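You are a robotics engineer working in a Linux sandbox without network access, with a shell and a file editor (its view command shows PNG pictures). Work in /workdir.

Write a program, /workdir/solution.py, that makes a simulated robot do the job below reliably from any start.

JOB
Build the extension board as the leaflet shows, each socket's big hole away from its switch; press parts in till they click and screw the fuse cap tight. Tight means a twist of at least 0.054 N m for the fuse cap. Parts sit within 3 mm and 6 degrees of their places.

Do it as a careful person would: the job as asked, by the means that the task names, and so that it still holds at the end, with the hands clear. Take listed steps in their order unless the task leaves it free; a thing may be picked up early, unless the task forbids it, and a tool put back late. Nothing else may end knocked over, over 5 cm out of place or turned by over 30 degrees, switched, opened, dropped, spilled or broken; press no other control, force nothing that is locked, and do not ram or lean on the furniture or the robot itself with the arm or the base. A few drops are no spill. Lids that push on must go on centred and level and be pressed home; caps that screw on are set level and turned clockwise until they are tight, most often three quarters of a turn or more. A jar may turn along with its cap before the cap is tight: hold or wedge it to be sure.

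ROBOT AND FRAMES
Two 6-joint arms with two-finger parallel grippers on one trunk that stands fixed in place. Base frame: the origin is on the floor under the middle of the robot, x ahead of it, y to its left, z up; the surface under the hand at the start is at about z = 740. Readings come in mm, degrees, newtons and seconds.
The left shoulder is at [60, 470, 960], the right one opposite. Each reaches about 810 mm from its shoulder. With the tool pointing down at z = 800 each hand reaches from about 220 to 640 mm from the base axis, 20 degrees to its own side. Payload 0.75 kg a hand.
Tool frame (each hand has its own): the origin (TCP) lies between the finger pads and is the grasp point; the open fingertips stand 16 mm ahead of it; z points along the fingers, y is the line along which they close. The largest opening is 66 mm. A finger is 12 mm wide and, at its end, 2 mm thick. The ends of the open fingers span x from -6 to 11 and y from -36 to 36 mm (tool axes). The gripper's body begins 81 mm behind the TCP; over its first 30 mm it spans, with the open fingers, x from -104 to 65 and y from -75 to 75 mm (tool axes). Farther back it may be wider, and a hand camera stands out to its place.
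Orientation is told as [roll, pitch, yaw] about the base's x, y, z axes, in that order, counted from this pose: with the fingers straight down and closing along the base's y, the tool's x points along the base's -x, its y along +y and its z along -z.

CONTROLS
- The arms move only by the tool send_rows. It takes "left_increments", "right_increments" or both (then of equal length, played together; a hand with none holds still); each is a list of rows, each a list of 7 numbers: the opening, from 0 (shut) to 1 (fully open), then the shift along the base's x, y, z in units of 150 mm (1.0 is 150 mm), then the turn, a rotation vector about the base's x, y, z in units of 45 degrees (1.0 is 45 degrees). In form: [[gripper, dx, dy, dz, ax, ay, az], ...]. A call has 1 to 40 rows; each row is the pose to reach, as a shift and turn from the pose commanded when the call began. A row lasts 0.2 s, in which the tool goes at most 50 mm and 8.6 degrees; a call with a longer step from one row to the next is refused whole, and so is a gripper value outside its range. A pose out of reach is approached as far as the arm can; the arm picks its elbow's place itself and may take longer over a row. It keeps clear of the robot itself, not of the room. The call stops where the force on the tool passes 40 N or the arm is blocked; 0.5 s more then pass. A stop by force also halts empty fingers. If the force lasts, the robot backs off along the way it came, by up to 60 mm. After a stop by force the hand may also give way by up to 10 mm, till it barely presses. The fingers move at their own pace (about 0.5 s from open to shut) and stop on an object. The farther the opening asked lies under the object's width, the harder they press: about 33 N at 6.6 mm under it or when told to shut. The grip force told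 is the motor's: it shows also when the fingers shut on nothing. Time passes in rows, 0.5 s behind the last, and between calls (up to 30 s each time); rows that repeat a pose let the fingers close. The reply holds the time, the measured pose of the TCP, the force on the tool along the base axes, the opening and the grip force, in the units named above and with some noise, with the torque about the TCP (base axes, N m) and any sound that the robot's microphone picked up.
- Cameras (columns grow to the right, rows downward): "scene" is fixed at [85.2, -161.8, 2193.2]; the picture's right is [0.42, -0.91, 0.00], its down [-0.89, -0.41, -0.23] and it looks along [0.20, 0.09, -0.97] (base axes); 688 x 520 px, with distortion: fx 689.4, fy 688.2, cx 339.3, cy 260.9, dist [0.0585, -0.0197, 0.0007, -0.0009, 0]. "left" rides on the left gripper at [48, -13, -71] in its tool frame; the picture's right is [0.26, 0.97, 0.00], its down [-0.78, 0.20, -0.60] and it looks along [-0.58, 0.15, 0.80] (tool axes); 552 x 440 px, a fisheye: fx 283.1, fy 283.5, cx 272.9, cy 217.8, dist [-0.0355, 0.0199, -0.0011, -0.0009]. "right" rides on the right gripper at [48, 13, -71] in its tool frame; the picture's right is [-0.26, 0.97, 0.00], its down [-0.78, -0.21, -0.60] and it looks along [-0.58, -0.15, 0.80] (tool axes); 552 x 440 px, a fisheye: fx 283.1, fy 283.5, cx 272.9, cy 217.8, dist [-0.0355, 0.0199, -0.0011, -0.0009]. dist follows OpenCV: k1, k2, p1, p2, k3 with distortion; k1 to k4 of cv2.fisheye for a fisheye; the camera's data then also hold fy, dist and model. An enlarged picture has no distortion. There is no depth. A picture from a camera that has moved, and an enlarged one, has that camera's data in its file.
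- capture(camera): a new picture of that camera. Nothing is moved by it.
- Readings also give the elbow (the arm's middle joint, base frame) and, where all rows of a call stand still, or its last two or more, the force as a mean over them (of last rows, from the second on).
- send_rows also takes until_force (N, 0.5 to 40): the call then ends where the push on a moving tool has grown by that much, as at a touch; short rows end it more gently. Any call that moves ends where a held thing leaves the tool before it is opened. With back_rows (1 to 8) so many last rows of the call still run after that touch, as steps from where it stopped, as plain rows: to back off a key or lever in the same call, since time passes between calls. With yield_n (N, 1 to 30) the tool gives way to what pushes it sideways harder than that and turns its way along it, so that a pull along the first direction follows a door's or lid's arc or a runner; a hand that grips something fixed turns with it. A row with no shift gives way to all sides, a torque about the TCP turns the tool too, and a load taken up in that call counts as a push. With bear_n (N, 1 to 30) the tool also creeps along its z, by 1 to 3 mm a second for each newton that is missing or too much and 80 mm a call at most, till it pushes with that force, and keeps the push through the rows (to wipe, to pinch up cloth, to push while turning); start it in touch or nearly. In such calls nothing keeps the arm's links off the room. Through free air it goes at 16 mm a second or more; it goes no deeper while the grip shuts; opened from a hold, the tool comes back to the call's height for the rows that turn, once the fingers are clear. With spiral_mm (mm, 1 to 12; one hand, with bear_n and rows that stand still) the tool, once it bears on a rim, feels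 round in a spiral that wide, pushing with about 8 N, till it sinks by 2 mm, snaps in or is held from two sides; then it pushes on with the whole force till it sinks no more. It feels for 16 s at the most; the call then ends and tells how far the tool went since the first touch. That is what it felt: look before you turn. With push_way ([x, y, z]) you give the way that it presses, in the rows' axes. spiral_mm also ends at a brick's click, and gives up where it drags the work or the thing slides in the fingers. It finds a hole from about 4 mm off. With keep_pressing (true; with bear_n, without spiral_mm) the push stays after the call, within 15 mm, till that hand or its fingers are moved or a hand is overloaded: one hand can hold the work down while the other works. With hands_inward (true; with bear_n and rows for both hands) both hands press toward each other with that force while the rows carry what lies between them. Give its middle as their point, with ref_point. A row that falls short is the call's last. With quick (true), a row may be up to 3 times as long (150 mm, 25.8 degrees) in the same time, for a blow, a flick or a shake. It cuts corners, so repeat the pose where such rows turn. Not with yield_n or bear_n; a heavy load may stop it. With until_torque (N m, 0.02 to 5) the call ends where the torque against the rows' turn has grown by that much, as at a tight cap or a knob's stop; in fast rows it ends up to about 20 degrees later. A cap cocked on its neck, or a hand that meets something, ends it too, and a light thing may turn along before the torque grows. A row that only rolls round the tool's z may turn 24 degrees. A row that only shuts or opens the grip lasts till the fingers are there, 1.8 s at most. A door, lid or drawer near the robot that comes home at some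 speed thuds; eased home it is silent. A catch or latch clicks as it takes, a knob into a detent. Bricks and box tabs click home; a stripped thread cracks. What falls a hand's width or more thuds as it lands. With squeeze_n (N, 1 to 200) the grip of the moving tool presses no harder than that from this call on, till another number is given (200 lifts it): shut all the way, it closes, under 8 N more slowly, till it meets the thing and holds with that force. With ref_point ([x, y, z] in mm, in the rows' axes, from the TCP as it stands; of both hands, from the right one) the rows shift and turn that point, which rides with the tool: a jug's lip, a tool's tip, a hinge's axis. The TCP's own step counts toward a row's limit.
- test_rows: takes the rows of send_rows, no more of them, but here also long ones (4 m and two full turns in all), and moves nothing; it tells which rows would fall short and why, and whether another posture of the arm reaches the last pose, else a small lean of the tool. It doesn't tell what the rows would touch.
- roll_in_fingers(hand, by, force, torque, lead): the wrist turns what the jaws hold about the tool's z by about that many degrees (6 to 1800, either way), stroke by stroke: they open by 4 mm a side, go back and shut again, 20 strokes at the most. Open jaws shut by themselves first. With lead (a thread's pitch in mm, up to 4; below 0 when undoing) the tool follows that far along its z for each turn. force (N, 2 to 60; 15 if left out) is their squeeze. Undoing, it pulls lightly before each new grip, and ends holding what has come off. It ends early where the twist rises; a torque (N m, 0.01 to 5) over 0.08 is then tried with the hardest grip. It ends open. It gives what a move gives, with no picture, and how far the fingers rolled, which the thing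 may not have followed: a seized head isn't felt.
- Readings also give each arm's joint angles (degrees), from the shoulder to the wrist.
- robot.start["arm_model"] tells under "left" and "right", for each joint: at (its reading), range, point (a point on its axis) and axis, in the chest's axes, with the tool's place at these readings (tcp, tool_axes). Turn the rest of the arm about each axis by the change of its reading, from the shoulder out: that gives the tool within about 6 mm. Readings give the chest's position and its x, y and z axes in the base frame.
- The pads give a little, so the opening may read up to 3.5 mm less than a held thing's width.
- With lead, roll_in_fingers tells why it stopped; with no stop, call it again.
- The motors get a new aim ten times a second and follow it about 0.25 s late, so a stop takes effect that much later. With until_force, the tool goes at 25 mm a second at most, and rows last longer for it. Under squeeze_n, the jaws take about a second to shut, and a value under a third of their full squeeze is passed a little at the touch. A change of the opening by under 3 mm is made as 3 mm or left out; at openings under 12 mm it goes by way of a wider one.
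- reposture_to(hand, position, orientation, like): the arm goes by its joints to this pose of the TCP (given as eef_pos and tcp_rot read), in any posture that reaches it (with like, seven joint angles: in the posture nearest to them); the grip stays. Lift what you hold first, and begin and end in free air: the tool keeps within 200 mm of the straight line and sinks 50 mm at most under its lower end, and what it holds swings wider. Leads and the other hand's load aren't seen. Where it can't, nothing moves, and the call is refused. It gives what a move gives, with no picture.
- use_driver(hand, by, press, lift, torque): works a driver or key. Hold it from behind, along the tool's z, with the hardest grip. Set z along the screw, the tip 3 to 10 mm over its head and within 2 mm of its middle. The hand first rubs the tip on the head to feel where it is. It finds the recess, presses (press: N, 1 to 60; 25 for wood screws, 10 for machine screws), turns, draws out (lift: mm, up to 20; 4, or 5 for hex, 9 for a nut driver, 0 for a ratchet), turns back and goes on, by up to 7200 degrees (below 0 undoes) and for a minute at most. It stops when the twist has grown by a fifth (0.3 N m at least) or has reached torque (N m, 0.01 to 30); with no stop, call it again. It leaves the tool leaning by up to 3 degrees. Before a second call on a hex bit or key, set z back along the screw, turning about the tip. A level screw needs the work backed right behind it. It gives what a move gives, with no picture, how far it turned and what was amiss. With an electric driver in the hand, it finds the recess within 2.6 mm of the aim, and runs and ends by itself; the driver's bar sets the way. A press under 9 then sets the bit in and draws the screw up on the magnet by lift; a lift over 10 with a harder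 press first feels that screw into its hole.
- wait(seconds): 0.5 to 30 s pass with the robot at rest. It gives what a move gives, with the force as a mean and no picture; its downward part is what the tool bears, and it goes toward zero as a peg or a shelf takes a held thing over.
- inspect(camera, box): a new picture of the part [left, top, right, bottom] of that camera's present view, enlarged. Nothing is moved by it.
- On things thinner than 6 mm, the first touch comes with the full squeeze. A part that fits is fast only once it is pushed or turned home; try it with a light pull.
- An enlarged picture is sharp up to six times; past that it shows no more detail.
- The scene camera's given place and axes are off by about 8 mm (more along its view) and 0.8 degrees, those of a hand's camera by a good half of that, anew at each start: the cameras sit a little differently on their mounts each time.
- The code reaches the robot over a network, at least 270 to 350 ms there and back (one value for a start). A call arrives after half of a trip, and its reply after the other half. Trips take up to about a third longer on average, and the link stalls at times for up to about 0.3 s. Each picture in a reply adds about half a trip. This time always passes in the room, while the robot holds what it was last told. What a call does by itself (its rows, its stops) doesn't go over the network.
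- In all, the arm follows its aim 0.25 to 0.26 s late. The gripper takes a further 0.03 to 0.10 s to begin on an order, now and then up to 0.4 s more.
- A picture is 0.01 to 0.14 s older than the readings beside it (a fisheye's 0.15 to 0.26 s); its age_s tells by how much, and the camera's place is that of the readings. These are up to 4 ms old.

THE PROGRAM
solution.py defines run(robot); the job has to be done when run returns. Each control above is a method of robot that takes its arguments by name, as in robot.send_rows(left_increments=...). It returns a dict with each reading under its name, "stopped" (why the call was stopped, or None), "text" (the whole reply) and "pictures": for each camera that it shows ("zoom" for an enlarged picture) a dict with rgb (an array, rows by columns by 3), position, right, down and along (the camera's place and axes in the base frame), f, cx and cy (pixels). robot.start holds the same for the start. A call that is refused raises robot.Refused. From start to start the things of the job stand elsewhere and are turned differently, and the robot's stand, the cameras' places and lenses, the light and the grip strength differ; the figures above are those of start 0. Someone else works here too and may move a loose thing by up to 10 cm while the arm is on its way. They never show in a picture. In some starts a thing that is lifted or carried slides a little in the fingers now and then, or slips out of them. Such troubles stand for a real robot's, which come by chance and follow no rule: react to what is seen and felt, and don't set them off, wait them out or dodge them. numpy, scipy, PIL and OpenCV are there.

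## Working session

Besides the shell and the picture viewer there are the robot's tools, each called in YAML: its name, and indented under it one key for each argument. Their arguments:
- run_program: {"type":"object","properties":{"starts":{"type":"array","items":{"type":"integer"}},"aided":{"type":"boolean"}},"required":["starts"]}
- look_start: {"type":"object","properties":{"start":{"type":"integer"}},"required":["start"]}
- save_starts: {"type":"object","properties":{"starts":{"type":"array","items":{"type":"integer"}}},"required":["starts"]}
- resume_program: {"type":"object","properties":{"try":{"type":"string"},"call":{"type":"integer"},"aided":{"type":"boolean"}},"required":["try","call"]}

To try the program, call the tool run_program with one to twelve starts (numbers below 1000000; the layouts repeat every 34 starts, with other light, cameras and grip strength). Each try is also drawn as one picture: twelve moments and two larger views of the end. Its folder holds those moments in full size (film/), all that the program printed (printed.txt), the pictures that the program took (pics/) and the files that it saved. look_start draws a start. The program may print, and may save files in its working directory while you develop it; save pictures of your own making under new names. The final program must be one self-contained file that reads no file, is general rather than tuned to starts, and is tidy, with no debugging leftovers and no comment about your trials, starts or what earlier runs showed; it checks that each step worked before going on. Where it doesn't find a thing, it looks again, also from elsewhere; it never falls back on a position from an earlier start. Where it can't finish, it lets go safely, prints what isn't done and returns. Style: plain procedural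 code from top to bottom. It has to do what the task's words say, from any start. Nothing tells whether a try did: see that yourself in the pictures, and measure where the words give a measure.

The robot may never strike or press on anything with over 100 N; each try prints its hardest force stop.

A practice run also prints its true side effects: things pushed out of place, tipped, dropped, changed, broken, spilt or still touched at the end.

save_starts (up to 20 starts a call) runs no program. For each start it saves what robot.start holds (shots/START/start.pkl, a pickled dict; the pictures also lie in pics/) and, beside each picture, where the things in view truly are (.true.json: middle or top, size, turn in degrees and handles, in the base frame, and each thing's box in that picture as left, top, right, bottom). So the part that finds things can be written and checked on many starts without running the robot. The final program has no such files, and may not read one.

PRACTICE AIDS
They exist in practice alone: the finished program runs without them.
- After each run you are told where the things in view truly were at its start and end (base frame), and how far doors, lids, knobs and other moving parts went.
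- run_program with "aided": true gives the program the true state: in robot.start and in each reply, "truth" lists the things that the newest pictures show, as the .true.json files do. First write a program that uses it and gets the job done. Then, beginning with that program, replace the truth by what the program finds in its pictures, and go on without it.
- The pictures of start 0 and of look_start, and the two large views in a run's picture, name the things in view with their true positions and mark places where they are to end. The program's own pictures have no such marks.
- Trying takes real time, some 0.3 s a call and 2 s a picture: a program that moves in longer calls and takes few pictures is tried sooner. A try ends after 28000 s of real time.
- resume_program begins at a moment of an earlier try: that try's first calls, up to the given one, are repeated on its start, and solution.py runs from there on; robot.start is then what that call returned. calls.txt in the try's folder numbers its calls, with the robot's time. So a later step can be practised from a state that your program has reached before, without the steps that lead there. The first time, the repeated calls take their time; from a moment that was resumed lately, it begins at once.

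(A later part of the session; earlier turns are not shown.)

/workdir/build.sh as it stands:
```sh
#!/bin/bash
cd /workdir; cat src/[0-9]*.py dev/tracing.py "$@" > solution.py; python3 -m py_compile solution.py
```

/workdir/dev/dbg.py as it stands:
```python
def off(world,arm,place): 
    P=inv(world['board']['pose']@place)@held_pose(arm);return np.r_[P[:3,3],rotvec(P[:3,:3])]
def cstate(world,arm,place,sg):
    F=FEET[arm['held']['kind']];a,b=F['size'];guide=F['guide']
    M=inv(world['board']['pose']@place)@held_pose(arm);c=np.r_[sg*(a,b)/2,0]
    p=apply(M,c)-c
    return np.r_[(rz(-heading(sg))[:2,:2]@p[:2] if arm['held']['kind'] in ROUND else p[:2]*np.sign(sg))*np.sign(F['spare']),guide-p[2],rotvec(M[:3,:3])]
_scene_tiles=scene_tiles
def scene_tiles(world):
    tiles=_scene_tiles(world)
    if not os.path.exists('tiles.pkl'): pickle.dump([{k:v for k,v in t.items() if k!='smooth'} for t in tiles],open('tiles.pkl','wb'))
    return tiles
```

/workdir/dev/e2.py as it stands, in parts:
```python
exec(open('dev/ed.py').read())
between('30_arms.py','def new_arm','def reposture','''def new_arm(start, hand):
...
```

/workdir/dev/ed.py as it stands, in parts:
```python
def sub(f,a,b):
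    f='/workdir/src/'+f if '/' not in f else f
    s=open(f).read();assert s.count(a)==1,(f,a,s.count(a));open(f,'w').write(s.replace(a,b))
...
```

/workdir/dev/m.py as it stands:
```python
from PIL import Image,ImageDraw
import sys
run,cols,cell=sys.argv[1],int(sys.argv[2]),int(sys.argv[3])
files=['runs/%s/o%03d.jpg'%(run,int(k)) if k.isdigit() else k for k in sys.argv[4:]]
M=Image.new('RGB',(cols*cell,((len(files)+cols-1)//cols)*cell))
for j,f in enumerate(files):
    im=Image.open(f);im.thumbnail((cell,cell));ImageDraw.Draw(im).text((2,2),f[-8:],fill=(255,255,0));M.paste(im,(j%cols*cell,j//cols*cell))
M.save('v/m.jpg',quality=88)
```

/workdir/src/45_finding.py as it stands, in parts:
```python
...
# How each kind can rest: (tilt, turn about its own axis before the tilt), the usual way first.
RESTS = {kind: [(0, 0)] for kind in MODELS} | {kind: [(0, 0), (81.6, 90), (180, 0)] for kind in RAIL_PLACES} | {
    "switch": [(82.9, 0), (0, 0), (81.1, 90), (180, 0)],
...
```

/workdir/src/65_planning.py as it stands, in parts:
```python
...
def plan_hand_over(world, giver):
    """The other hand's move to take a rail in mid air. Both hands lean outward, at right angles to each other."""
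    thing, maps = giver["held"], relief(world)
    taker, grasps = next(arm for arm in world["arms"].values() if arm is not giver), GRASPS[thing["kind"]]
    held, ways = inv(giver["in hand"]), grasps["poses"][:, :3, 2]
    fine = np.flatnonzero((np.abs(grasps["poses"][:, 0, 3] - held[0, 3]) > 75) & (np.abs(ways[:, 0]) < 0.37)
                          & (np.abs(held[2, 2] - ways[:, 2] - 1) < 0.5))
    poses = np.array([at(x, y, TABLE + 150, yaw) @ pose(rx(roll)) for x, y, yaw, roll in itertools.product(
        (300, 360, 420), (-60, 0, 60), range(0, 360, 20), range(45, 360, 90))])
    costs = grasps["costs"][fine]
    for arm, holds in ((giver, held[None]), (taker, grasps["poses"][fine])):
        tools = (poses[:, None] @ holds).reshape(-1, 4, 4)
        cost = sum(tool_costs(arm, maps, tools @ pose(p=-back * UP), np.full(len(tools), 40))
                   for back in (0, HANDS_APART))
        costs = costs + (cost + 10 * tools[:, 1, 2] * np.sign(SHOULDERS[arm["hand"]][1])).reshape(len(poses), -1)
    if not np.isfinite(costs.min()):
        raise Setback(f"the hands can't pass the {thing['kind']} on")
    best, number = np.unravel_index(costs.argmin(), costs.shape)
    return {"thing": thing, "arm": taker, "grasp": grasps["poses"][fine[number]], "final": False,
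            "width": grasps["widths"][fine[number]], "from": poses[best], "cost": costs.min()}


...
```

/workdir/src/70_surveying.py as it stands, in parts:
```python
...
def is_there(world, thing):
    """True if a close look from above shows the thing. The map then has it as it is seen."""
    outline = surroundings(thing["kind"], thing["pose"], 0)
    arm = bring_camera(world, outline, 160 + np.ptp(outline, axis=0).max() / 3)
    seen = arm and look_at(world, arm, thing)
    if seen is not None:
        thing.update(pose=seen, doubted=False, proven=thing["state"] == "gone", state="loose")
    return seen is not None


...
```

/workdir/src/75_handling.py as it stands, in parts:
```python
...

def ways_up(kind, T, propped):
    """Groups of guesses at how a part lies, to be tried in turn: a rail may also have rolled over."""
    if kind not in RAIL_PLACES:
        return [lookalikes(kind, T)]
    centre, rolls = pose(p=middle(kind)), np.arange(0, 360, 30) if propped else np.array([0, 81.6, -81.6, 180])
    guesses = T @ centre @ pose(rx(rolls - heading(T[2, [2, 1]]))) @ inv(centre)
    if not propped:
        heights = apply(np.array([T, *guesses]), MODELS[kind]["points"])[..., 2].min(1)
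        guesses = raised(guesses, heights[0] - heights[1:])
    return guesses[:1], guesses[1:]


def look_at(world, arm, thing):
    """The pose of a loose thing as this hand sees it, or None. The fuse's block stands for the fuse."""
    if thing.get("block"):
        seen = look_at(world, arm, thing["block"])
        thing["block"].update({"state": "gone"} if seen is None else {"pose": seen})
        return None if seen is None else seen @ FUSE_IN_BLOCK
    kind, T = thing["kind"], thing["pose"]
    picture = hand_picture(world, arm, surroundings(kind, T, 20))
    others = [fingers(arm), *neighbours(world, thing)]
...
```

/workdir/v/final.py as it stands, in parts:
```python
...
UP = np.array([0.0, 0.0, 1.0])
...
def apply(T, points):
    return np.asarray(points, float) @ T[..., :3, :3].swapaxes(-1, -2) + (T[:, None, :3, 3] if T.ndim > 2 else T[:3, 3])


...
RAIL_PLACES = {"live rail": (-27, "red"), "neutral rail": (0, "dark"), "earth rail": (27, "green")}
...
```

```bash
cd /workdir && cat src/50_clearance.py src/55_moving.py; cat dev/r_rail.py dev/which.py
```

```text
# ---------------------------------------------------------------- keeping clear of things
# The room is a map of heights with cells of 1 mm. What clears it stays clear when raised.

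MAP_LOW, MAP_SIZE = np.array([100, -720]), np.array([820, 1600])
MARGINS, TIGHT_MARGINS = (2, 5, 10), (1, 2, 6)
OVERHEAD = {"f": 1e6, "centre": np.zeros(2),
            "pose": pose(np.array([[0, 1, 0], [1, 0, 0], [0, 0, -1.0]]), (*MAP_LOW, TABLE + 1e6))}


def frame_points(x0, x1, y0, y1, z, spacing):
    """Points along the sides of a level rectangle."""
    corners = level(rectangle(x1 - x0, y1 - y0, (x0 + x1) / 2, (y0 + y1) / 2), z)
    return np.vstack([np.linspace(a, b, int(norm(b - a) / spacing) + 1, endpoint=False)
                      for a, b in zip(corners, np.roll(corners, 1, 0))])


def finger_points(heights, spacing):
    """Points on both fingers when they are shut."""
    half = np.vstack([frame_points(*(np.interp(-z, -FINGER[:, 0], FINGER[:, k]) for k in (1, 2, 3, 4)), z, spacing)
                      for z in heights]) + (0, 0.01, 0)
    return np.vstack([half, half * (1, -1, 1)])


FINGERTIP = np.array([2.8, 0, 16])
TIP_POINTS = finger_points((16, 12, 8, 3, -3, -9, -14), 7)
ROOT_POINTS = finger_points((-24, -35, -50, -65), 20)
BODY_POINTS = np.vstack([frame_points(*section, 18) for section in (
    (-35, 30, -75, 75, -81), (-35, 30, -75, 75, -115), (30, 66, -34, 34, -70), (30, 66, -34, 34, -97),
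    (-104, -70, -23, 23, -88), (-117, -70, -23, 23, -108), (-110, -60, -23, 23, -135),
    (-40, 40, -40, 40, -160), (-40, 40, -45, 45, -210))])


def opened(points, opening):
    return points + np.sign(points[:, 1:2]) * (0, opening / 2, 0)


def room_heights(world):
    """The table, the robot's stand, the wall and the leaflet."""
    x, y = np.ogrid[:MAP_SIZE[0], :MAP_SIZE[1]]
    x, y = x + MAP_LOW[0], y + MAP_LOW[1]
    heights = np.full(MAP_SIZE, TABLE, np.float32)
    stand = np.mean([apply(arm["foot"], SHOULDERS[hand]) for hand, arm in world["arms"].items()], 0)
    heights[(x < stand[0] + 118) & (np.abs(y - stand[1]) < 620)] = 834
    heights[np.hypot(x - stand[0], np.abs(y - stand[1]) - 470) < 115] = 940
    foot = world["leaflet"]
    behind, along = ((x - foot[0, 3]) * foot[0, k] + (y - foot[1, 3]) * foot[1, k] for k in (0, 1))
    sheet = (behind > -6) & (np.abs(along) < LEAFLET_WIDTH / 2 + 15)
    heights[sheet] = TABLE + np.minimum((behind[sheet] + 10) / np.tan(27 * DEG), 280)
    heights[:, y[0] > world["wall"]] = 2000
    return heights


def relief(world, without=()):
    """The heights of the room and its things, grown sideways by each of the margins."""
    things = [(MODELS[thing["kind"]], thing["pose"]) for thing in world["things"]
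              if thing["state"] in STANDING and not any(thing is other for other in without)]
    nearness = draw(OVERHEAD, things, (0, 0, *MAP_SIZE[::-1]))[0].astype(float)
    heights = np.maximum(world["room"], TABLE + 1e6 - 1 / np.maximum(nearness, 1e-9)).astype(np.float32)
    maps = []
    for step in np.diff((0, *world.get("margins", MARGINS))):
        heights = cv2.dilate(heights, cv2.getStructuringElement(cv2.MORPH_ELLIPSE, (2 * int(step) + 1,) * 2))
        maps.append(heights)
    return maps


def clearances(maps, poses, points):
    """For each map and each pose, how high the lowest of these points stays above the map."""
    gaps = np.zeros((len(maps), len(poses)), np.float32)
    points = points.T.astype(np.float32)
    for first in range(0, len(poses), 2000):
        T = poses[first:first + 2000].astype(np.float32)
        x, y, z = (T[:, k, :3] @ points + T[:, k, 3:] for k in range(3))
        cells = (np.clip((x + np.float32(0.5 - MAP_LOW[0])).astype(np.int32), 0, MAP_SIZE[0] - 1) * MAP_SIZE[1]
                 + np.clip((y + np.float32(0.5 - MAP_LOW[1])).astype(np.int32), 0, MAP_SIZE[1] - 1))
        for k, heights in enumerate(maps):
            gaps[k, first:first + 2000] = (z - heights.take(cells)).min(1)
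    return gaps


def near_stand(arm, q, points):
    """True where the robot, by its own reckoning, would not let these points come so near to its stand."""
    X = apply(forward(arm["hand"], q), points)
    return ((X[..., 0] < 183) & (X[..., 2] < 840)).any(-1)


def hand_points(arm):
    """Points on the whole hand and on what it holds."""
    points = [opened(TIP_POINTS, arm["opening"]), opened(ROOT_POINTS, arm["opening"]), BODY_POINTS]
    if arm["held"]:
        low, high = bounds(arm["held"]["kind"])
        points += [apply(arm["in hand"], frame_points(low[0], high[0], low[1], high[1], z, 12))
                   for z in (low[2], high[2])]
    return np.vstack(points)


# ---------------------------------------------------------------- moving

PARKED = {hand: backward(hand, pose(rz(-side * 97) @ DOWN, (30, side * 235, 1010)))
          for hand, side in zip(HANDS, (1, -1))}
ASIDE = {hand: backward(hand, pose(rz(side * 20) @ DOWN, (330, side * 520, 1050)))
         for hand, side in zip(HANDS, (1, -1))}
HOVER, HANDS_APART = 50.0, 80.0
MOST_BIAS = np.array([0.5, 0.6, 0.9, 1.0, 1.0, 1.0])


def follow(world, arm, path, extra=0.0, pressing=False, **options):
    """Takes the joints through a path, leading each by its friction; extra is added to the aims."""
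    aims = []
    for q in path:
        arm["way"] = np.clip(arm["way"] + (q - arm["target"]) / 0.1, -1, 1)
        arm["target"] = q
        aims.append(q + lag(q, arm["way"]) + arm["bias"])
    reply = play(world, arm, np.array(aims) + extra, **options)
    if arm["held"] and (arm["opening"] < arm["held width"] / 2 or "left the tool" in reply["text"]):
        thing = arm["held"]
        thing["pose"], thing["state"], arm["held"] = held_pose(arm), "dropped", None
        raise Setback(f"the {thing['kind']} has slipped out of the fingers")
    if (reply["stopped"] or "out of reach" in reply["text"]) and not pressing:
        raise Setback(f"the {arm['hand']} arm was stopped: {reply['stopped'] or 'out of reach'}")
    return reply


def take_bearings(world, arm):
    """After a stop the commanded pose is only roughly known. This settles it; the hand must be in free air."""
    if arm["unsure"]:
        with contextlib.suppress(world["robot"].Refused):
            reposture(world, arm, np.clip(arm["joints"] + lag(arm["joints"], 0), LOWEST, HIGHEST))


def resample(arm, corners, step, ease=0):
    """Joint angles along a path with corners, about so many mm apart, the first and last steps shorter."""
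    lengths = [0]
    for a, b in zip(corners, corners[1:]):
        tips = apply(true_pose(arm, np.linspace(a, b, 9)), np.zeros((1, 3)))[:, 0]
        turned = max(norm(twist_to(true_pose(arm, a), true_pose(arm, b))[3:]), 0.7 * np.abs(b - a).max())
        lengths.append(lengths[-1] + max(np.linalg.norm(np.diff(tips, axis=0), axis=1).sum(), 6 * turned, 0.01))
    count = int(np.ceil(lengths[-1] / step)) + ease
    speeds = np.minimum(np.minimum(np.arange(count) + 1, count - np.arange(count)), ease + 1)
    stations = np.cumsum(speeds) / speeds.sum() * lengths[-1]
    return np.stack([np.interp(stations, lengths, column) for column in np.array(corners).T], 1)


def drawn_in(arm, q, up, inward):
    T = shifted(true_pose(arm, q), UP * up - rz(q[0])[:, 0] * inward)
    wanted = joints_for(arm, T)
    wanted[3:] = q[3:] + np.clip(wrap(wanted[3:] - q[3:]), -20, 20)
    return np.clip(wanted, LOWEST + 2, HIGHEST - 2)


def travel(world, arm, goal):
    """Goes to joint angles by the lowest way round that keeps well clear of everything."""
    take_bearings(world, arm)
    maps, points, start = relief(world), hand_points(arm), arm["target"]
    routes = []
    for up, inward in ((0, 0), (30, 0), (70, 20), (120, 50), (90, 120), (170, 140), (150, 230)):
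        corners = [start, drawn_in(arm, start, up, inward), drawn_in(arm, goal, up, inward), goal]
        if inward > 40:
            corners[1:-1] = [drawn_in(arm, start, 40, 10), *corners[1:-1], drawn_in(arm, goal, 40, 10)]
        gaps = clearances(maps, true_pose(arm, resample(arm, corners, 8)), points)
        routes.append((np.sum(gaps[2] < 20) + 20 * np.sum(gaps[1] < 8), len(routes), corners))
        if routes[-1][0] == 0:
            break
    arm["bias"] = np.zeros(6)
    return follow(world, arm, resample(arm, min(routes)[2], 40, ease=2))


def straight(arm, T, step):
    """Joint angles along the straight line to a pose, with short steps at both ends."""
    start = true_pose(arm, arm["target"])
    twist = twist_to(start, T)
    count = int(np.ceil(max(norm(twist[:3]), 6 * norm(twist[3:])) / step)) + 2
    shares = (1 - np.cos(np.arange(1, count + 1) / count * np.pi)) / 2
    return np.clip(joints_for(arm, np.array([nudged(start, twist * share) for share in shares])), LOWEST, HIGHEST)


def glide(world, arm, T, step=10.0, **options):
    return follow(world, arm, straight(arm, T, step), **options)


def relax(world, arm):
    """Aims where the joints are, so that the hand no longer strains against what it touches."""
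    arm["target"], arm["way"] = arm["joints"], np.zeros(6)
    follow(world, arm, [arm["target"]], pressing=True)


def rise(world, arm, height=HOVER):
    T = raised(true_pose(arm, arm["target"]), height)
    if glide(world, arm, T, pressing=True)["stopped"]:
        glide(world, arm, T)
    take_bearings(world, arm)


def miss(arm, T, points):
    """How far these points of the tool lie to the side of where they would be at T."""
    return np.linalg.norm((apply(tool_pose(arm), points) - apply(T, points))[:, :2], axis=1).max()


def arrive(world, arm, T, points, tolerance):
    """Comes down onto a pose, each joint moving as it will in the descent, and learns what is amiss."""
    q = joints_for(arm, T)
    run_up = joints_for(arm, raised(T, 8)) - q
    run_up = np.where(run_up < 0, -1, 1) * np.maximum(np.abs(run_up), 0.4)
    for _ in range(5):
        follow(world, arm, q + run_up * np.array([1, 1, 1, 0.75, 0.5, 0.3, 0.15, 0.05, 0])[:, None])
        if miss(arm, T, points) < tolerance and abs(tool_pose(arm)[2, 3] - T[2, 3]) < 2 * tolerance:
            return True
        arm["bias"] = np.clip(arm["bias"] + 0.8 * (q - arm["joints"]), -MOST_BIAS, MOST_BIAS)
        tolerance *= 1.15
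    return False


def sink(world, arm, T, point):
    """Goes straight down till a point of the tool is as low as at T or is held up, and learns what is amiss."""
    for share in (0.75, 1, 1):
        aimed = true_pose(arm, arm["target"])
        left, allowed = (apply(P, point)[2] - apply(T, point)[2] for P in (tool_pose(arm), raised(aimed, 2.5)))
        step = min(left * share, allowed)
        if step < 0.6:
            break
        follow(world, arm, np.linspace(arm["target"], joints_for(arm, raised(aimed, -step)), int(step / 2) + 2)[1:])
    q = joints_for(arm, T)
    arm["bias"], arm["target"] = arm["bias"] + arm["target"] - q, q


def set_grip(world, arm, opening, **options):
    arm["grip"] = float(np.clip(opening, 0, FULL_OPENING))
    return follow(world, arm, [arm["target"]] * 3, **options)


def is_parked(arm):
    return norm(arm["target"] - PARKED[arm["hand"]]) < 10


def park(world, but=None):
    for hand, arm in world["arms"].items():
        if arm is not but and not is_parked(arm):
            travel(world, arm, PARKED[hand])


ATTITUDES = np.array([rz(way) @ ry(tilt) @ rz(roll - way) @ DOWN for tilt in (0, 15, 30, 45, 60)
                      for way in range(0, 360 if tilt else 1, 20) for roll in range(0, 360, 20)])


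def viewpoints(arm, maps, target, distance):
    """Joint angles from which the hand's camera sees a point past the fingers, and each one's line of sight."""
    eye = arm["camera"][:3, 3]
    sight = (np.array([0, 0, 90]) - eye) / norm((0, 0, 90) - eye)
    poses = pose(ATTITUDES, target - ATTITUDES @ (eye + sight * distance))
    q = joints_for(arm, poses)
    fine = np.flatnonzero((leeway(q) > 4) & (poses[:, 0, 3] - WRIST * poses[:, 0, 2] > 150))
    fine = fine[clearances(maps[2:], poses[fine], hand_points(arm))[0] > 25]
    return q[fine], ATTITUDES[fine] @ sight


def share_in_sight(arm, tools, points):
    """For each pose of the tool, the share of these points that neither fingers nor held part hide from its camera."""
    lens = {"f": 100, "centre": np.array([130, 90]), "pose": arm["camera"]}
    hiding = [(solid(finger_faces(arm["opening"])), np.eye(4))]
    hiding += [(MODELS[arm["held"]["kind"]], arm["in hand"])] if arm["held"] else []
    free = np.pad(draw(lens, hiding, (0, 0, 260, 180))[1] == 0, 1)
    pixels = np.clip(project(lens, apply(inv(tools), points))[0] + 1, 0, (261, 181)).astype(int)
    return free[pixels[..., 1], pixels[..., 0]].mean(1)


def bring_camera(world, points, distance, sights=(-UP,)):
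    """Brings an empty hand to where it sees these points, about along one of these lines; None if none can."""
    maps, choices = relief(world), []
    for arm in [arm for arm in world["arms"].values() if not arm["held"]]:
        for far in (distance, distance + 70):
            q, lines = viewpoints(arm, maps, np.mean(points, 0), far)
            costs = np.arccos(np.minimum((lines @ np.transpose(sights)).max(1), 1)) / DEG + (far - distance) / 4
            costs += 12 * is_parked(arm) - 60 * share_in_sight(arm, true_pose(arm, q), points)
            choices += [(costs.min(), arm, q[costs.argmin()])] if len(q) else []
    if not choices:
        return None
    _, arm, q = min(choices, key=lambda choice: choice[0])
    park(world, but=arm)
    travel(world, arm, q)
    return arm
_hover=hover_over
def hover_over(world,arm,place):
    k=arm['held']['kind']
    if DROPS.get(k):
        where,roll,h=DROPS[k].pop(0)
        _hover(world,arm,place)
        P=held_pose(arm)
        if where=='table':
            best=None
            for S in stopovers(world,relief(world),k,200,usual_rests(k)):
                for r in (roll,-roll):
                    Q=raised(S@pose(rx(r)),h);c=tool_costs(arm,relief(world) if best is None else maps,(Q@inv(arm['in hand']))[None],np.array([30.]))[0]
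                    if best is None: maps=relief(world)
                    if best is None or c<best[0]: best=(c,Q)
            log('drop cost',best[0]);travel(world,arm,joints_for(arm,best[1]@inv(arm['in hand'])))
        else:
            Qs=[raised(P@pose(rx(r)),h) for r in (roll,-roll)]
            Q=max(Qs,key=lambda Q:leeway(joints_for(arm,Q@inv(arm['in hand']))))
            travel(world,arm,joints_for(arm,Q@inv(arm['in hand'])))
        t=arm['held'];t['pose'],t['state'],arm['held']=held_pose(arm),'dropped',None
        set_grip(world,arm,arm['opening']+25)
        raise Setback('test: let go of the '+k)
    _hover(world,arm,place)
def run(robot):
    world=restore(robot,'/workdir/runs/%s/ck_%s.pkl'%RESUME)
    for number,(kind,place) in list(enumerate(STEPS))[FIRST:LAST+1]:
        world['step']=number;trace('=====',number,kind)
        if not persist(world,fit_part,kind,place): print('not done',kind);break
        checkpoint(world,'done%d'%number)
    persist(world,withdraw)
RESUME=('065_start47','cal');FIRST,LAST=0,2
DROPS={'live rail':[('table',57,110),('table',57,70)],'neutral rail':[('table',57,90)],'earth rail':[('board',55,60)]}
```

```bash
cd /workdir && cat > /tmp/e.py <<'EOF'
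exec(open('dev/ed.py').read())
sub('src/45_finding.py','(81.6, 90), (180, 0)] for kind in RAIL_PLACES','(100.3, 90), (180, 0)] for kind in RAIL_PLACES')
sub('src/75_handling.py','np.array([0, 81.6, -81.6, 180])','np.array([0, 100.3, -100.3, 180])')
sub('src/65_planning.py','''    fine = np.flatnonzero((np.abs(grasps["poses"][:, 0, 3] - held[0, 3]) > 75) & (np.abs(ways[:, 0]) < 0.37)
                          & (np.abs(held[2, 2] - ways[:, 2] - 1) < 0.5))''','''    apart = np.abs(apply(grasps["poses"], [0 * UP, -130 * UP]) - apply(held, [0 * UP, -130 * UP]))[..., 0].min(1)
    fine = np.flatnonzero((apart > 75) & (np.abs(ways[:, 0]) < 0.37) & (np.abs(held[2, 2] - ways[:, 2] - 1) < 0.5))''')
EOF
cat dev/ed.py; python3 /tmp/e.py; grep -n "81.6" src/*.py; cat > dev/which.py <<'EOF'
RESUME=('065_start47','cal');FIRST,LAST=0,2
DROPS={'live rail':[('table',57,110),('table',57,70)],'neutral rail':[('table',57,90)],'earth rail':[('table',57,80)]}
EOF
./build.sh dev/dbg.py dev/which.py dev/r_rail.py; python3 dev/undef.py
```

```text
def sub(f,a,b):
    f='/workdir/src/'+f if '/' not in f else f
    s=open(f).read();assert s.count(a)==1,(f,a,s.count(a));open(f,'w').write(s.replace(a,b))
def between(f,a,b,new):
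    f='/workdir/src/'+f if '/' not in f else f
    s=open(f).read();i=s.index(a);j=s.index(b,i+1) if b else len(s);open(f,'w').write(s[:i]+new+s[j:])
unused x in lathe
unused y in lathe
unused diameter in lathe
unused T in placed
unused seen in refine
unused world in enlarge
unused ys in enlarge
unused side in fence_off
unused rests in find_things
unused spacing in frame_points
unused spacing in finger_points
unused without in relief
unused stations in resample
unused T in sensitivity
unused maps in options
unused inserting in options
unused tools in options
unused openings in options
unused but in board_model
unused kind in things_of
unused states in things_of
unused yaws in search_round
unused thing in neighbours
unused reach in neighbours
unused doubt in best_fit
unused enough in look_in_hand
unused corner in tilted_poses
unused tried in best_corner
unused guide in work_in
unused maps in press_with_fingertips
unused k in log
unused k in print
unused P in hover_over
never used: ['TUNE', '_', 'grasps_of', 'rail_faces', 'run', 'sys', 'time']
```

resume_program:
  try: "065_start47"
  call: 124

```text
start 47: the program ran to its end; ended at 1535 s after 364 calls; force stops 0; side effects: none; picture: runs/070_start47/film.png
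truly, at the start (base frame, mm): board shell middle [445.0, 57.0, 757.0], turned -91.0 degrees; earth rail middle [369.0, 437.0, 748.0], turned 93.0 degrees; neutral rail middle [312.0, 446.0, 748.0], turned 80.0 degrees; live rail middle [243.0, 396.0, 748.0], turned -90.0 degrees; surge guard middle [276.0, -333.0, 748.0], turned 137.0 degrees; grid frame middle [527.0, 412.0, 746.0], turned -94.0 degrees; socket module middle [313.0, 229.0, 754.0], turned -14.0 degrees; switch module middle [412.0, -248.0, 751.0], turned 15.0 degrees; socket module middle [342.0, 125.0, 754.0], turned -76.0 degrees; switch module middle [277.0, -429.0, 751.0], turned -77.0 degrees; socket module middle [271.0, 116.0, 754.0], turned 160.0 degrees; switch module middle [343.0, -248.0, 751.0], turned 179.0 degrees; socket module middle [370.0, -127.0, 754.0], turned 7.0 degrees; switch module middle [411.0, -352.0, 751.0], turned -134.0 degrees; charging module middle [321.0, 25.0, 751.0], turned 20.0 degrees; pilot lamp middle [420.0, 231.0, 747.0], turned -63.0 degrees
truly, at the end (base frame, mm): board shell middle [439.0, 58.0, 757.0], turned -92.0 degrees; earth rail middle [465.0, 37.0, 754.0], turned 88.0 degrees; neutral rail middle [439.0, 38.0, 754.0], turned 88.0 degrees; live rail middle [412.0, 39.0, 754.0], turned 88.0 degrees; cartridge fuse middle [559.0, 110.0, 760.0], turned -101.0 degrees; surge guard middle [276.0, -333.0, 748.0], turned 137.0 degrees; grid frame middle [527.0, 412.0, 746.0], turned -94.0 degrees; socket module middle [313.0, 229.0, 754.0], turned -14.0 degrees; switch module middle [412.0, -248.0, 751.0], turned 15.0 degrees; socket module middle [342.0, 125.0, 754.0], turned -76.0 degrees; switch module middle [277.0, -429.0, 751.0], turned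 -77.0 degrees; socket module middle [271.0, 116.0, 754.0], turned 160.0 degrees; switch module middle [343.0, -248.0, 751.0], turned 179.0 degrees; socket module middle [370.0, -127.0, 754.0], turned 7.0 degrees; switch module middle [411.0, -352.0, 751.0], turned -134.0 degrees; charging module middle [321.0, 25.0, 751.0], turned 20.0 degrees
Setback: test: let go of the live rail.
Setback: the live rail isn't where it was.
Setback: the live rail has slipped out of the fingers.
Setback: test: let go of the live rail.
Setback: test: let go of the neutral rail.
Setback: test: let go of the earth rail.
```

```bash
cd /workdir && cat dev/lg.py | head -30; grep -E "look |plan|shut|Setback|=====|at grasp|in hand|round|found" runs/070_start47/log.txt | cut -c1-190 | head -90
```

```text
import sys,re
run,step=sys.argv[1],sys.argv[2]
skip=int(sys.argv[3]) if len(sys.argv)>3 else 0;n=int(sys.argv[4]) if len(sys.argv)>4 else 60
pat=sys.argv[5] if len(sys.argv)>5 else '.'
t=open('runs/%s/log.txt'%run).read()
t=t.split('===== %s '%step)[1].split('=====')[0] if step!='-' else t.split('=====')[0]
L=[l for l in t.split('\n') if not re.search('CHECKPOINT|corners',l) and re.search(pat,l)]
for l in L[skip:skip+n]:
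    l=re.sub(r'-?\d+\.\d\d+',lambda m:'%.1f'%float(m.group()) if abs(float(m.group()))>1 else ('%.2f'%float(m.group())).replace('0.','.'),l)
    l=re.sub(r'\s+',' ',l.replace('array','').replace(',','').replace('(','').replace(')','')).replace('[ ','[').replace(' ]',']')
    print(l[:150])
print(len(L),'lines')
[124] ===== 0 live rail 
[124] plan live rail left True 6.7 7.7 18 [222.06 432.88 740.  ] [393.6   64.84 746.  ] tilts [5, 5] 
[128] look live rail 0.73 [-0.79 -8.23  1.02  0.12 -0.15 -0.04] #1
[131] at grasp [ 1.55  0.29  0.55  0.11 -0.26  0.24] [ 1.1 -0.6  3.3] 
[132] shut 6.8 7.7 [ 0.66  0.53  0.46 -0.17  0.16 -0.03] [0.1 0.2 5.1] 
[134] in hand live rail [0.33 0.68 0.59] [-0.04 -0.24  0.67 -0.27  0.31 -0.29] #2
[137] in hand live rail [0.49 0.71 0.66] [ 0.21  0.06  1.12 -0.43  0.59 -0.17] #3
Setback: test: let go of the live rail.
[149] found {'live rail': 1} [('live rail', array([520.,  -4.]), (0.96))] #5
[151] look live rail 0.84 [ 1.31  1.12  0.32 -0.83  2.21  0.26] #6
[151] plan live rail right False 1.5 15.3 35 [521.06  -2.95 746.85] [521.06  -2.95 746.85] tilts [12, 12] 
[154] look live rail 0.87 [ -22.73   20.98    8.49   35.03 -156.84    2.32] #7
[154] plan live rail right False 4.5 15.3 28 [498.34  18.03 755.34] [498.34  18.03 755.34] tilts [29, 29] 
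[156] look live rail 0.55 [ 16.38 -18.74  -7.67  22.21 -97.95   2.18] #8
Setback: the live rail isn't where it was.
[168] look live rail 0.88 [ 22.25 -15.85  -0.53 -35.04 155.75  -3.48] #9
[168] plan live rail right False 1.2 15.3 27 [520.59   2.18 754.81] [520.59   2.18 754.81] tilts [16, 16] 
[171] look live rail 0.84 [ -17.87   -4.49    1.84   35.23 -156.41    3.31] #10
[171] plan live rail right False 3.7 15.3 28 [502.72  -2.31 756.65] [502.72  -2.31 756.65] tilts [24, 24] 
[173] look live rail 0.93 [ 17.34  -3.    -8.17 -35.2  156.49  -2.99] #11
[173] plan live rail right False 1.4 15.3 35 [520.06  -5.31 748.48] [520.06  -5.31 748.48] tilts [10, 10] 
[175] look live rail 0.77 [ -17.45    3.49    6.55   35.06 -156.05    2.91] #12
[175] plan live rail right False 3.8 15.3 28 [502.61  -1.82 755.03] [502.61  -1.82 755.03] tilts [24, 24] 
[177] look live rail 0.93 [ 17.61   1.36  -2.73 -35.29 156.28  -2.81] #13
[177] plan live rail right False 1.1 15.3 27 [520.22  -0.46 752.3 ] [520.22  -0.46 752.3 ] tilts [13, 13] 
[179] look live rail 0.81 [ -16.59   -5.42    3.44   35.35 -155.97    2.3 ] #14
[179] plan live rail right False 3.9 15.3 28 [503.63  -5.88 755.74] [503.63  -5.88 755.74] tilts [24, 24] 
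[181] look live rail 0.92 [ 16.69   0.17  -7.01 -35.08 155.86  -2.28] #15
[181] plan live rail right False 1.0 15.3 27 [520.32  -5.71 748.73] [520.32  -5.71 748.73] tilts [10, 10] 
[183] look live rail 0.68 [-0.6   2.44 -3.4   0.17 -0.57  0.04] #16
[185] at grasp [-1.67 -1.    0.33 -0.34 -0.07 -0.01] [-9.1 -7.2  5.7] 
[186] shut 14.8 15.3 [-2.   -0.56 -0.56 -0.08  0.19  0.01] [-7.1 -6.3  3.9] 
Setback: the live rail has slipped out of the fingers.
[198] found {'live rail': 1} [('live rail', array([541.,  -6.]), (0.99))] #17
[200] look live rail 0.89 [ 1.52 -0.01  0.38  0.92 -1.49  0.54] #18
[200] plan live rail left False 4.6 15.3 35 [552.64  -3.82 746.91] [542.78  -5.75 746.91] tilts [31, 31] 
[202] look live rail 0.77 [-1.68  2.12  1.29  0.09  1.14  0.37] #19
[204] at grasp [-0.64  0.99 -0.19  0.33 -0.05  0.03] [-9.7  6.8  2.1] 
[205] shut 14.8 15.3 [-0.15  0.79 -0.18  0.25  0.11  0.23] [-7.   6.   1.5] 
[207] in hand live rail [0.37 0.63 0.7 ] [-2.42  0.5   3.87 -0.46 -0.89 -0.18] #20
[209] in hand live rail [0.63 0.55 0.63] [-2.78  0.18  4.66 -0.06 -1.02 -0.26] #21
[215] shut 10.7 7.7 [-0.24  1.3  -1.18  0.02 -0.57  0.4 ] [-1.7 -1.1  1.2] 
[221] in hand live rail [0.2  0.79 0.78] [ 2.31 -0.03 -0.6   0.41  0.98 -2.67] #22
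[226] plan live rail left True 1.0 7.7 18 [279.36 -29.39 740.  ] [393.5   64.64 746.23] tilts [5, 5] 
[229] look live rail 0.92 [-0.73 -0.3   1.4   0.12  0.29  0.09] #23
[232] at grasp [ 0.75 -0.66  0.7  -0.1  -0.08  0.43] [ 0.3 -0.9  2. ] 
[233] shut 6.8 7.7 [ 0.74 -0.59  0.43 -0.19  0.12  0.21] [-0.4  1.5  6.4] 
[235] in hand live rail [0.7  0.83 0.74] [-0.28 -0.36  0.76  0.15 -0.32  0.23] #24
[240] in hand live rail [0.8  0.72 0.66] [-0.28 -0.36  0.76  0.15 -0.32  0.23] #25
Setback: test: let go of the live rail.
[253] found {'live rail': 1} [('live rail', array([405., 400.]), (0.98))] #27
[255] look live rail 0.81 [-2.34 -4.61 -0.17  0.47 -1.08 -0.1 ] #28
[255] plan live rail left False 0.9 15.3 27 [402.44 395.28 746.36] [402.44 395.28 746.36] tilts [9, 9] 
[258] look live rail 0.82 [-0.06  0.03  0.41  0.4  -0.51  0.12] #29
[260] at grasp [ 0.85  0.37  1.38  0.06 -0.42  0.27] [0.4 0.1 1.9] 
[261] shut 14.8 15.3 [ 0.56  0.25  1.   -0.08 -0.35  0.18] [-2.   1.3  4.6] 
[263] in hand live rail [0.73 0.87 0.79] [-0.15 -0.33  0.79 -0.17  0.35 -0.01] #30
[266] in hand live rail [0.84 0.93 0.86] [-0.03 -0.23  1.07 -0.23  0.05  0.15] #31
[272] shut 7.0 7.7 [ 0.04 -0.68 -0.65 -0.09  0.04 -0.03] [-3.  -4.5  0.8] 
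[278] in hand live rail [0.8  0.78 0.68] [-0.  0. -0. -0.  0. -0.] #32
[283] plan live rail right True 1.7 7.7 18 [ 452.3  -108.13  740.  ] [394.02  64.12 746.39] tilts [10, 10] 
[285] look live rail 0.9 [-1.15 -1.02  0.38  0.15  0.15  0.27] #33
[287] at grasp [-0.47 -0.26 -0.16 -0.02  0.21  0.05] [ 0.8 -0.2  1. ] 
[288] shut 6.8 7.7 [ 0.49 -0.03 -0.6  -0.06 -0.25 -0.1 ] [0.8 0.7 8.5] 
[290] in hand live rail [0.77 0.78 0.74] [-1.04  0.33  0.44 -0.62 -0.14 -0.12] #34
[293] in hand live rail [0.72 0.8  0.68] [-0.43  0.18 -0.27  0.16  0.14 -0.26] #35
[308] in hand live rail [0.69 0.69 0.65] [-1.22 -0.22  0.63  0.46 -0.23 -0.29] #37
[312] in hand live rail [0.56 0.8  0.75] [-0.51  0.26 -0.53 -0.06 -0.18 -0.17] #39
[328] in hand live rail [0.74 0.75 0.65] [-0.76  0.07  0.09  0.49 -0.22 -0.37] #41
[336] ===== 1 neutral rail 
[336] plan neutral rail left True 2.4 7.7 18 [292.49 482.58 740.  ] [418.27  64.85 746.27] tilts [10, 10] 
[339] look neutral rail 0.92 [ 7.64 42.93  0.11 -0.25  0.31  0.09] #45
[339] plan neutral rail left True 2.4 7.7 18 [300.13 525.51 740.11] [418.27  64.85 746.27] tilts [5, 5] 
[341] look neutral rail 0.8 [ -9.09 -50.71   0.49   0.52   0.1   -0.09] #46
[341] plan neutral rail left True 2.4 7.7 18 [291.04 474.8  740.6 ] [418.27  64.85 746.27] tilts [10, 10] 
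[343] look neutral rail 0.83 [-0.56 -0.79 -0.31 -0.32 -0.24  0.14] #47
[346] at grasp [ 0.25  0.02  0.76 -0.07  0.04  0.27] [ 1.6 -0.1  2.7] 
[347] shut 6.8 7.7 [ 0.56  0.03  0.69 -0.43 -0.15  0.11] [ 0.7 -0.3  3.8] 
[349] in hand neutral rail [0.56 0.75 0.73] [ 0.42 -0.29 -0.31  0.05  0.12 -0.14] #48
[351] in hand neutral rail [0.59 0.71 0.7 ] [ 0.56 -0.04 -0.19 -0.86 -0.13  0.12] #49
Setback: test: let go of the neutral rail.
[364] found {'neutral rail': 1} [('neutral rail', array([496., -38.]), (0.92))] #51
[366] look neutral rail 0.95 [  3.04   2.3  -15.68  21.87 178.46   0.07] #52
[366] plan neutral rail right True 2.5 7.7 18 [498.88 -35.74 740.32] [418.32  65.06 746.05] tilts [15, 15] 
[368] look neutral rail 0.87 [-0.56 -0.36 -0.08  0.05 -0.32  0.05] #53
[370] at grasp [ 0.08 -0.4  -0.5  -0.32 -0.1  -0.18] [1.6 0.  0.9] 
[371] shut 6.8 7.7 [-0.85  0.17 -0.87  0.05  0.16  0.31] [-4.  -3.4  3.5] 
[373] in hand neutral rail [0.51 0.7  0.69] [-0.71 -0.01 -0.88  0.3   0.07 -0.1 ] #54
[375] in hand neutral rail [0.79 0.76 0.7 ] [-0.71 -0.01 -0.88  0.3   0.07 -0.1 ] #55
[389] in hand neutral rail [0.68 0.67 0.66] [-0.71 -0.01 -0.88  0.3   0.07 -0.1 ] #57
```

```bash
cd /workdir && cat > /tmp/e.py <<'EOF'
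exec(open('dev/ed.py').read())
sub('75_handling.py','def ways_up(kind, T, propped):','def ways_up(kind, T, propped, afresh):')
sub('75_handling.py','    return guesses[:1], guesses[1:]\n','    return (guesses[:1], guesses[1:]) if afresh else ([T], guesses)\n')
sub('75_handling.py','def look_at(world, arm, thing):','def look_at(world, arm, thing, afresh=False):')
sub('75_handling.py','ways_up(kind, T, propped):\n        fit','ways_up(kind, T, propped, afresh):\n        fit')
sub('70_surveying.py','seen = arm and look_at(world, arm, thing)','seen = arm and look_at(world, arm, thing, afresh=True)')
EOF
python3 /tmp/e.py; grep -n "look_at(" src/*.py; sed -n '/===== 2/,$p' runs/070_start47/log.txt | grep -E "look |plan|shut|Setback|=====|at grasp|round|found" | cut -c1-170; ./build.sh dev/dbg.py; cp -r src src_bak_070
```

```text
src/70_surveying.py:70:    seen = arm and look_at(world, arm, thing, afresh=True)
src/75_handling.py:40:def look_at(world, arm, thing, afresh=False):
src/75_handling.py:43:        seen = look_at(world, arm, thing["block"])
src/75_handling.py:186:    seen = look_at(world, arm, thing)
[396] ===== 2 earth rail 
[396] plan earth rail left True 1.6 7.7 18 [350.05 472.79 740.  ] [442.52  68.01 746.18] tilts [10, 10] 
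[399] look earth rail 0.82 [-2.07 -6.85  0.1   0.19 -0.11  0.05] #61
[402] at grasp [ 0.35  0.51  0.4  -0.03 -0.24  0.04] [ 0.8 -1.8  2.5] 
[403] shut 6.8 7.7 [ 0.15  0.65  0.01  0.08 -0.23  0.04] [-0.2 -0.3  7.3] 
Setback: test: let go of the earth rail.
[421] found {'earth rail': 1} [('earth rail', array([270., 469.]), (0.96))] #65
[423] look earth rail 0.87 [ 11.96 -16.3    0.36  90.52 132.93  -0.06] #66
[423] plan earth rail left False 2.0 15.3 35 [281.78 452.79 746.89] [281.78 452.79 746.89] tilts [31, 31] 
[426] look earth rail 0.78 [ -12.71    8.56    0.04  -90.51 -133.41    0.53] #67
[426] plan earth rail left False 1.3 15.3 35 [269.07 461.35 746.93] [269.07 461.35 746.93] tilts [11, 11] 
[428] look earth rail 0.83 [-0.92  0.44 -0.75 -0.   -0.52  0.02] #68
[431] at grasp [-0.31  0.57  0.1  -0.06 -0.02  0.02] [1.3 1.1 3. ] 
[432] shut 14.8 15.3 [-0.71  0.57 -0.19 -0.    0.06  0.02] [-0.7  1.   2.6] 
[442] shut 6.8 7.7 [ 0.52  0.37 -0.42 -0.13 -0.02 -0.46] [-1.2 -2.1  0.6] 
[453] plan earth rail right True 3.4 7.7 18 [ 454.5 -107.9  740. ] [442.71  67.83 746.46] tilts [10, 10] 
[455] look earth rail 0.9 [ 1.11  1.42  0.43 -0.17 -0.1  -0.23] #72
[457] at grasp [ 0.39  0.56  0.22  0.12 -0.06 -0.13] [0.4 0.2 3. ] 
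[458] shut 6.8 7.7 [ 0.29  0.56  0.02  0.12 -0.06 -0.13] [0.3 0.4 5.3] 
```

```bash
cd /workdir && python3 dev/m.py 070_start47 3 600 6 7 11 66 67 68; cat dev/t_look.py; sed -n '/^def sifted/,/^def /p;/^def colour_share/,/^def /p' src/20_vision.py
```

```text
exec(open('/workdir/dev/vutil.py').read())
run=sys.argv[1];ims=[]
def trace(*a,picture=None,fits=()):
    global LASTFIT
    if a[0]=='look': LASTFIT=fits[0]
for k in sys.argv[2:]:
    pic,d=loadp('runs/%s/p%03d.pkl'%(run,int(k)));kind=d['tag'][1]
    arm=min(d['arms'].values(),key=lambda a:norm(tool_pose(a)[:3,3]-pic['pose'][:3,3]))
    hand_picture=lambda *a:pic
    own=[t for t in d['things'] if t['kind']==kind and t['state']=='loose']
    th=own[0] if own else {'kind':kind,'pose':d['fits'][0],'propped':True,'state':'loose'}
    w={'things':d['things'],'room':np.full(MAP_SIZE,TABLE,np.float32)};t=time.time()
    S=look_at(w,arm,th);F=LASTFIT
    print(k,bool(own),S is not None,F and '%.2f %.2f roll %d'%(F['score'],F['merit'],heading(F['pose'][2,[2,1]])),F and apply(F['pose'],middle(kind)).round(),round(time.time()-t))
    im=overlay(pic,[F]);s=380/max(im.shape);ims.append(cv2.resize(im,None,fx=s,fy=s,interpolation=cv2.INTER_AREA))
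grid(ims,4,'v/m%s.jpg'%run[:3])
def colour_share(picture, model, T, others):
    """The share of the model's outline that the picture fills with about its lightness and its hue."""
    seen = picture["smooth"][::4, ::4]
    small = {"f": picture["f"] / 4, "centre": picture["centre"] / 4, "pose": picture["pose"]}
    _, faces, colours, owners, _ = draw(small, [(model, T), *others], (0, 0, *seen.shape[1::-1]))
    own = (owners[faces] == 0) & seen.any(2)
    error = np.log((seen[own] + 15) / (colours[faces[own]] + 15))
    light = error.mean(1, keepdims=True)
    return np.sum((np.abs(light[:, 0]) < 0.8) & (np.linalg.norm(error - light, axis=1) < 0.5)) / max(own.sum(), 1)


def sifted(picture, model, fits, others):
def sifted(picture, model, fits, others):
    """The fits that have the model's colours, the best first. Edges that other things show anyway don't count."""
    _, faces, colours, _, _ = draw(picture, others, (0, 0, *picture["rgb"].shape[1::-1]))
    known, kept = colours[faces].astype(np.float32), []
    for fit in filter(None, fits):
        pixels, depth = project(picture, apply(fit["pose"], fit["edges"]["points"]))
        side = fit["edges"]["normals"] * (2.5 * picture["f"] / depth)[:, None]
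        before, after = (sample(known, (pixels + way * side)[:, None]) for way in (-1, 1))
        new = fit["seen"] & (edge_strength(before, after, fit["edges"])[0][:, 0] < 0.4)
        score = min(fit["score"], 0.1 + fit["matched"][new].sum() / max(new.sum(), 20))
        share = colour_share(picture, model, fit["pose"], others)
        kept += [{**fit, "score": score, "merit": score * share}] if share > 0.5 else []
    return sorted(kept, key=lambda fit: -fit["merit"])


def rough_poses(picture, model, prior, covariance, others=(), count=3):
```

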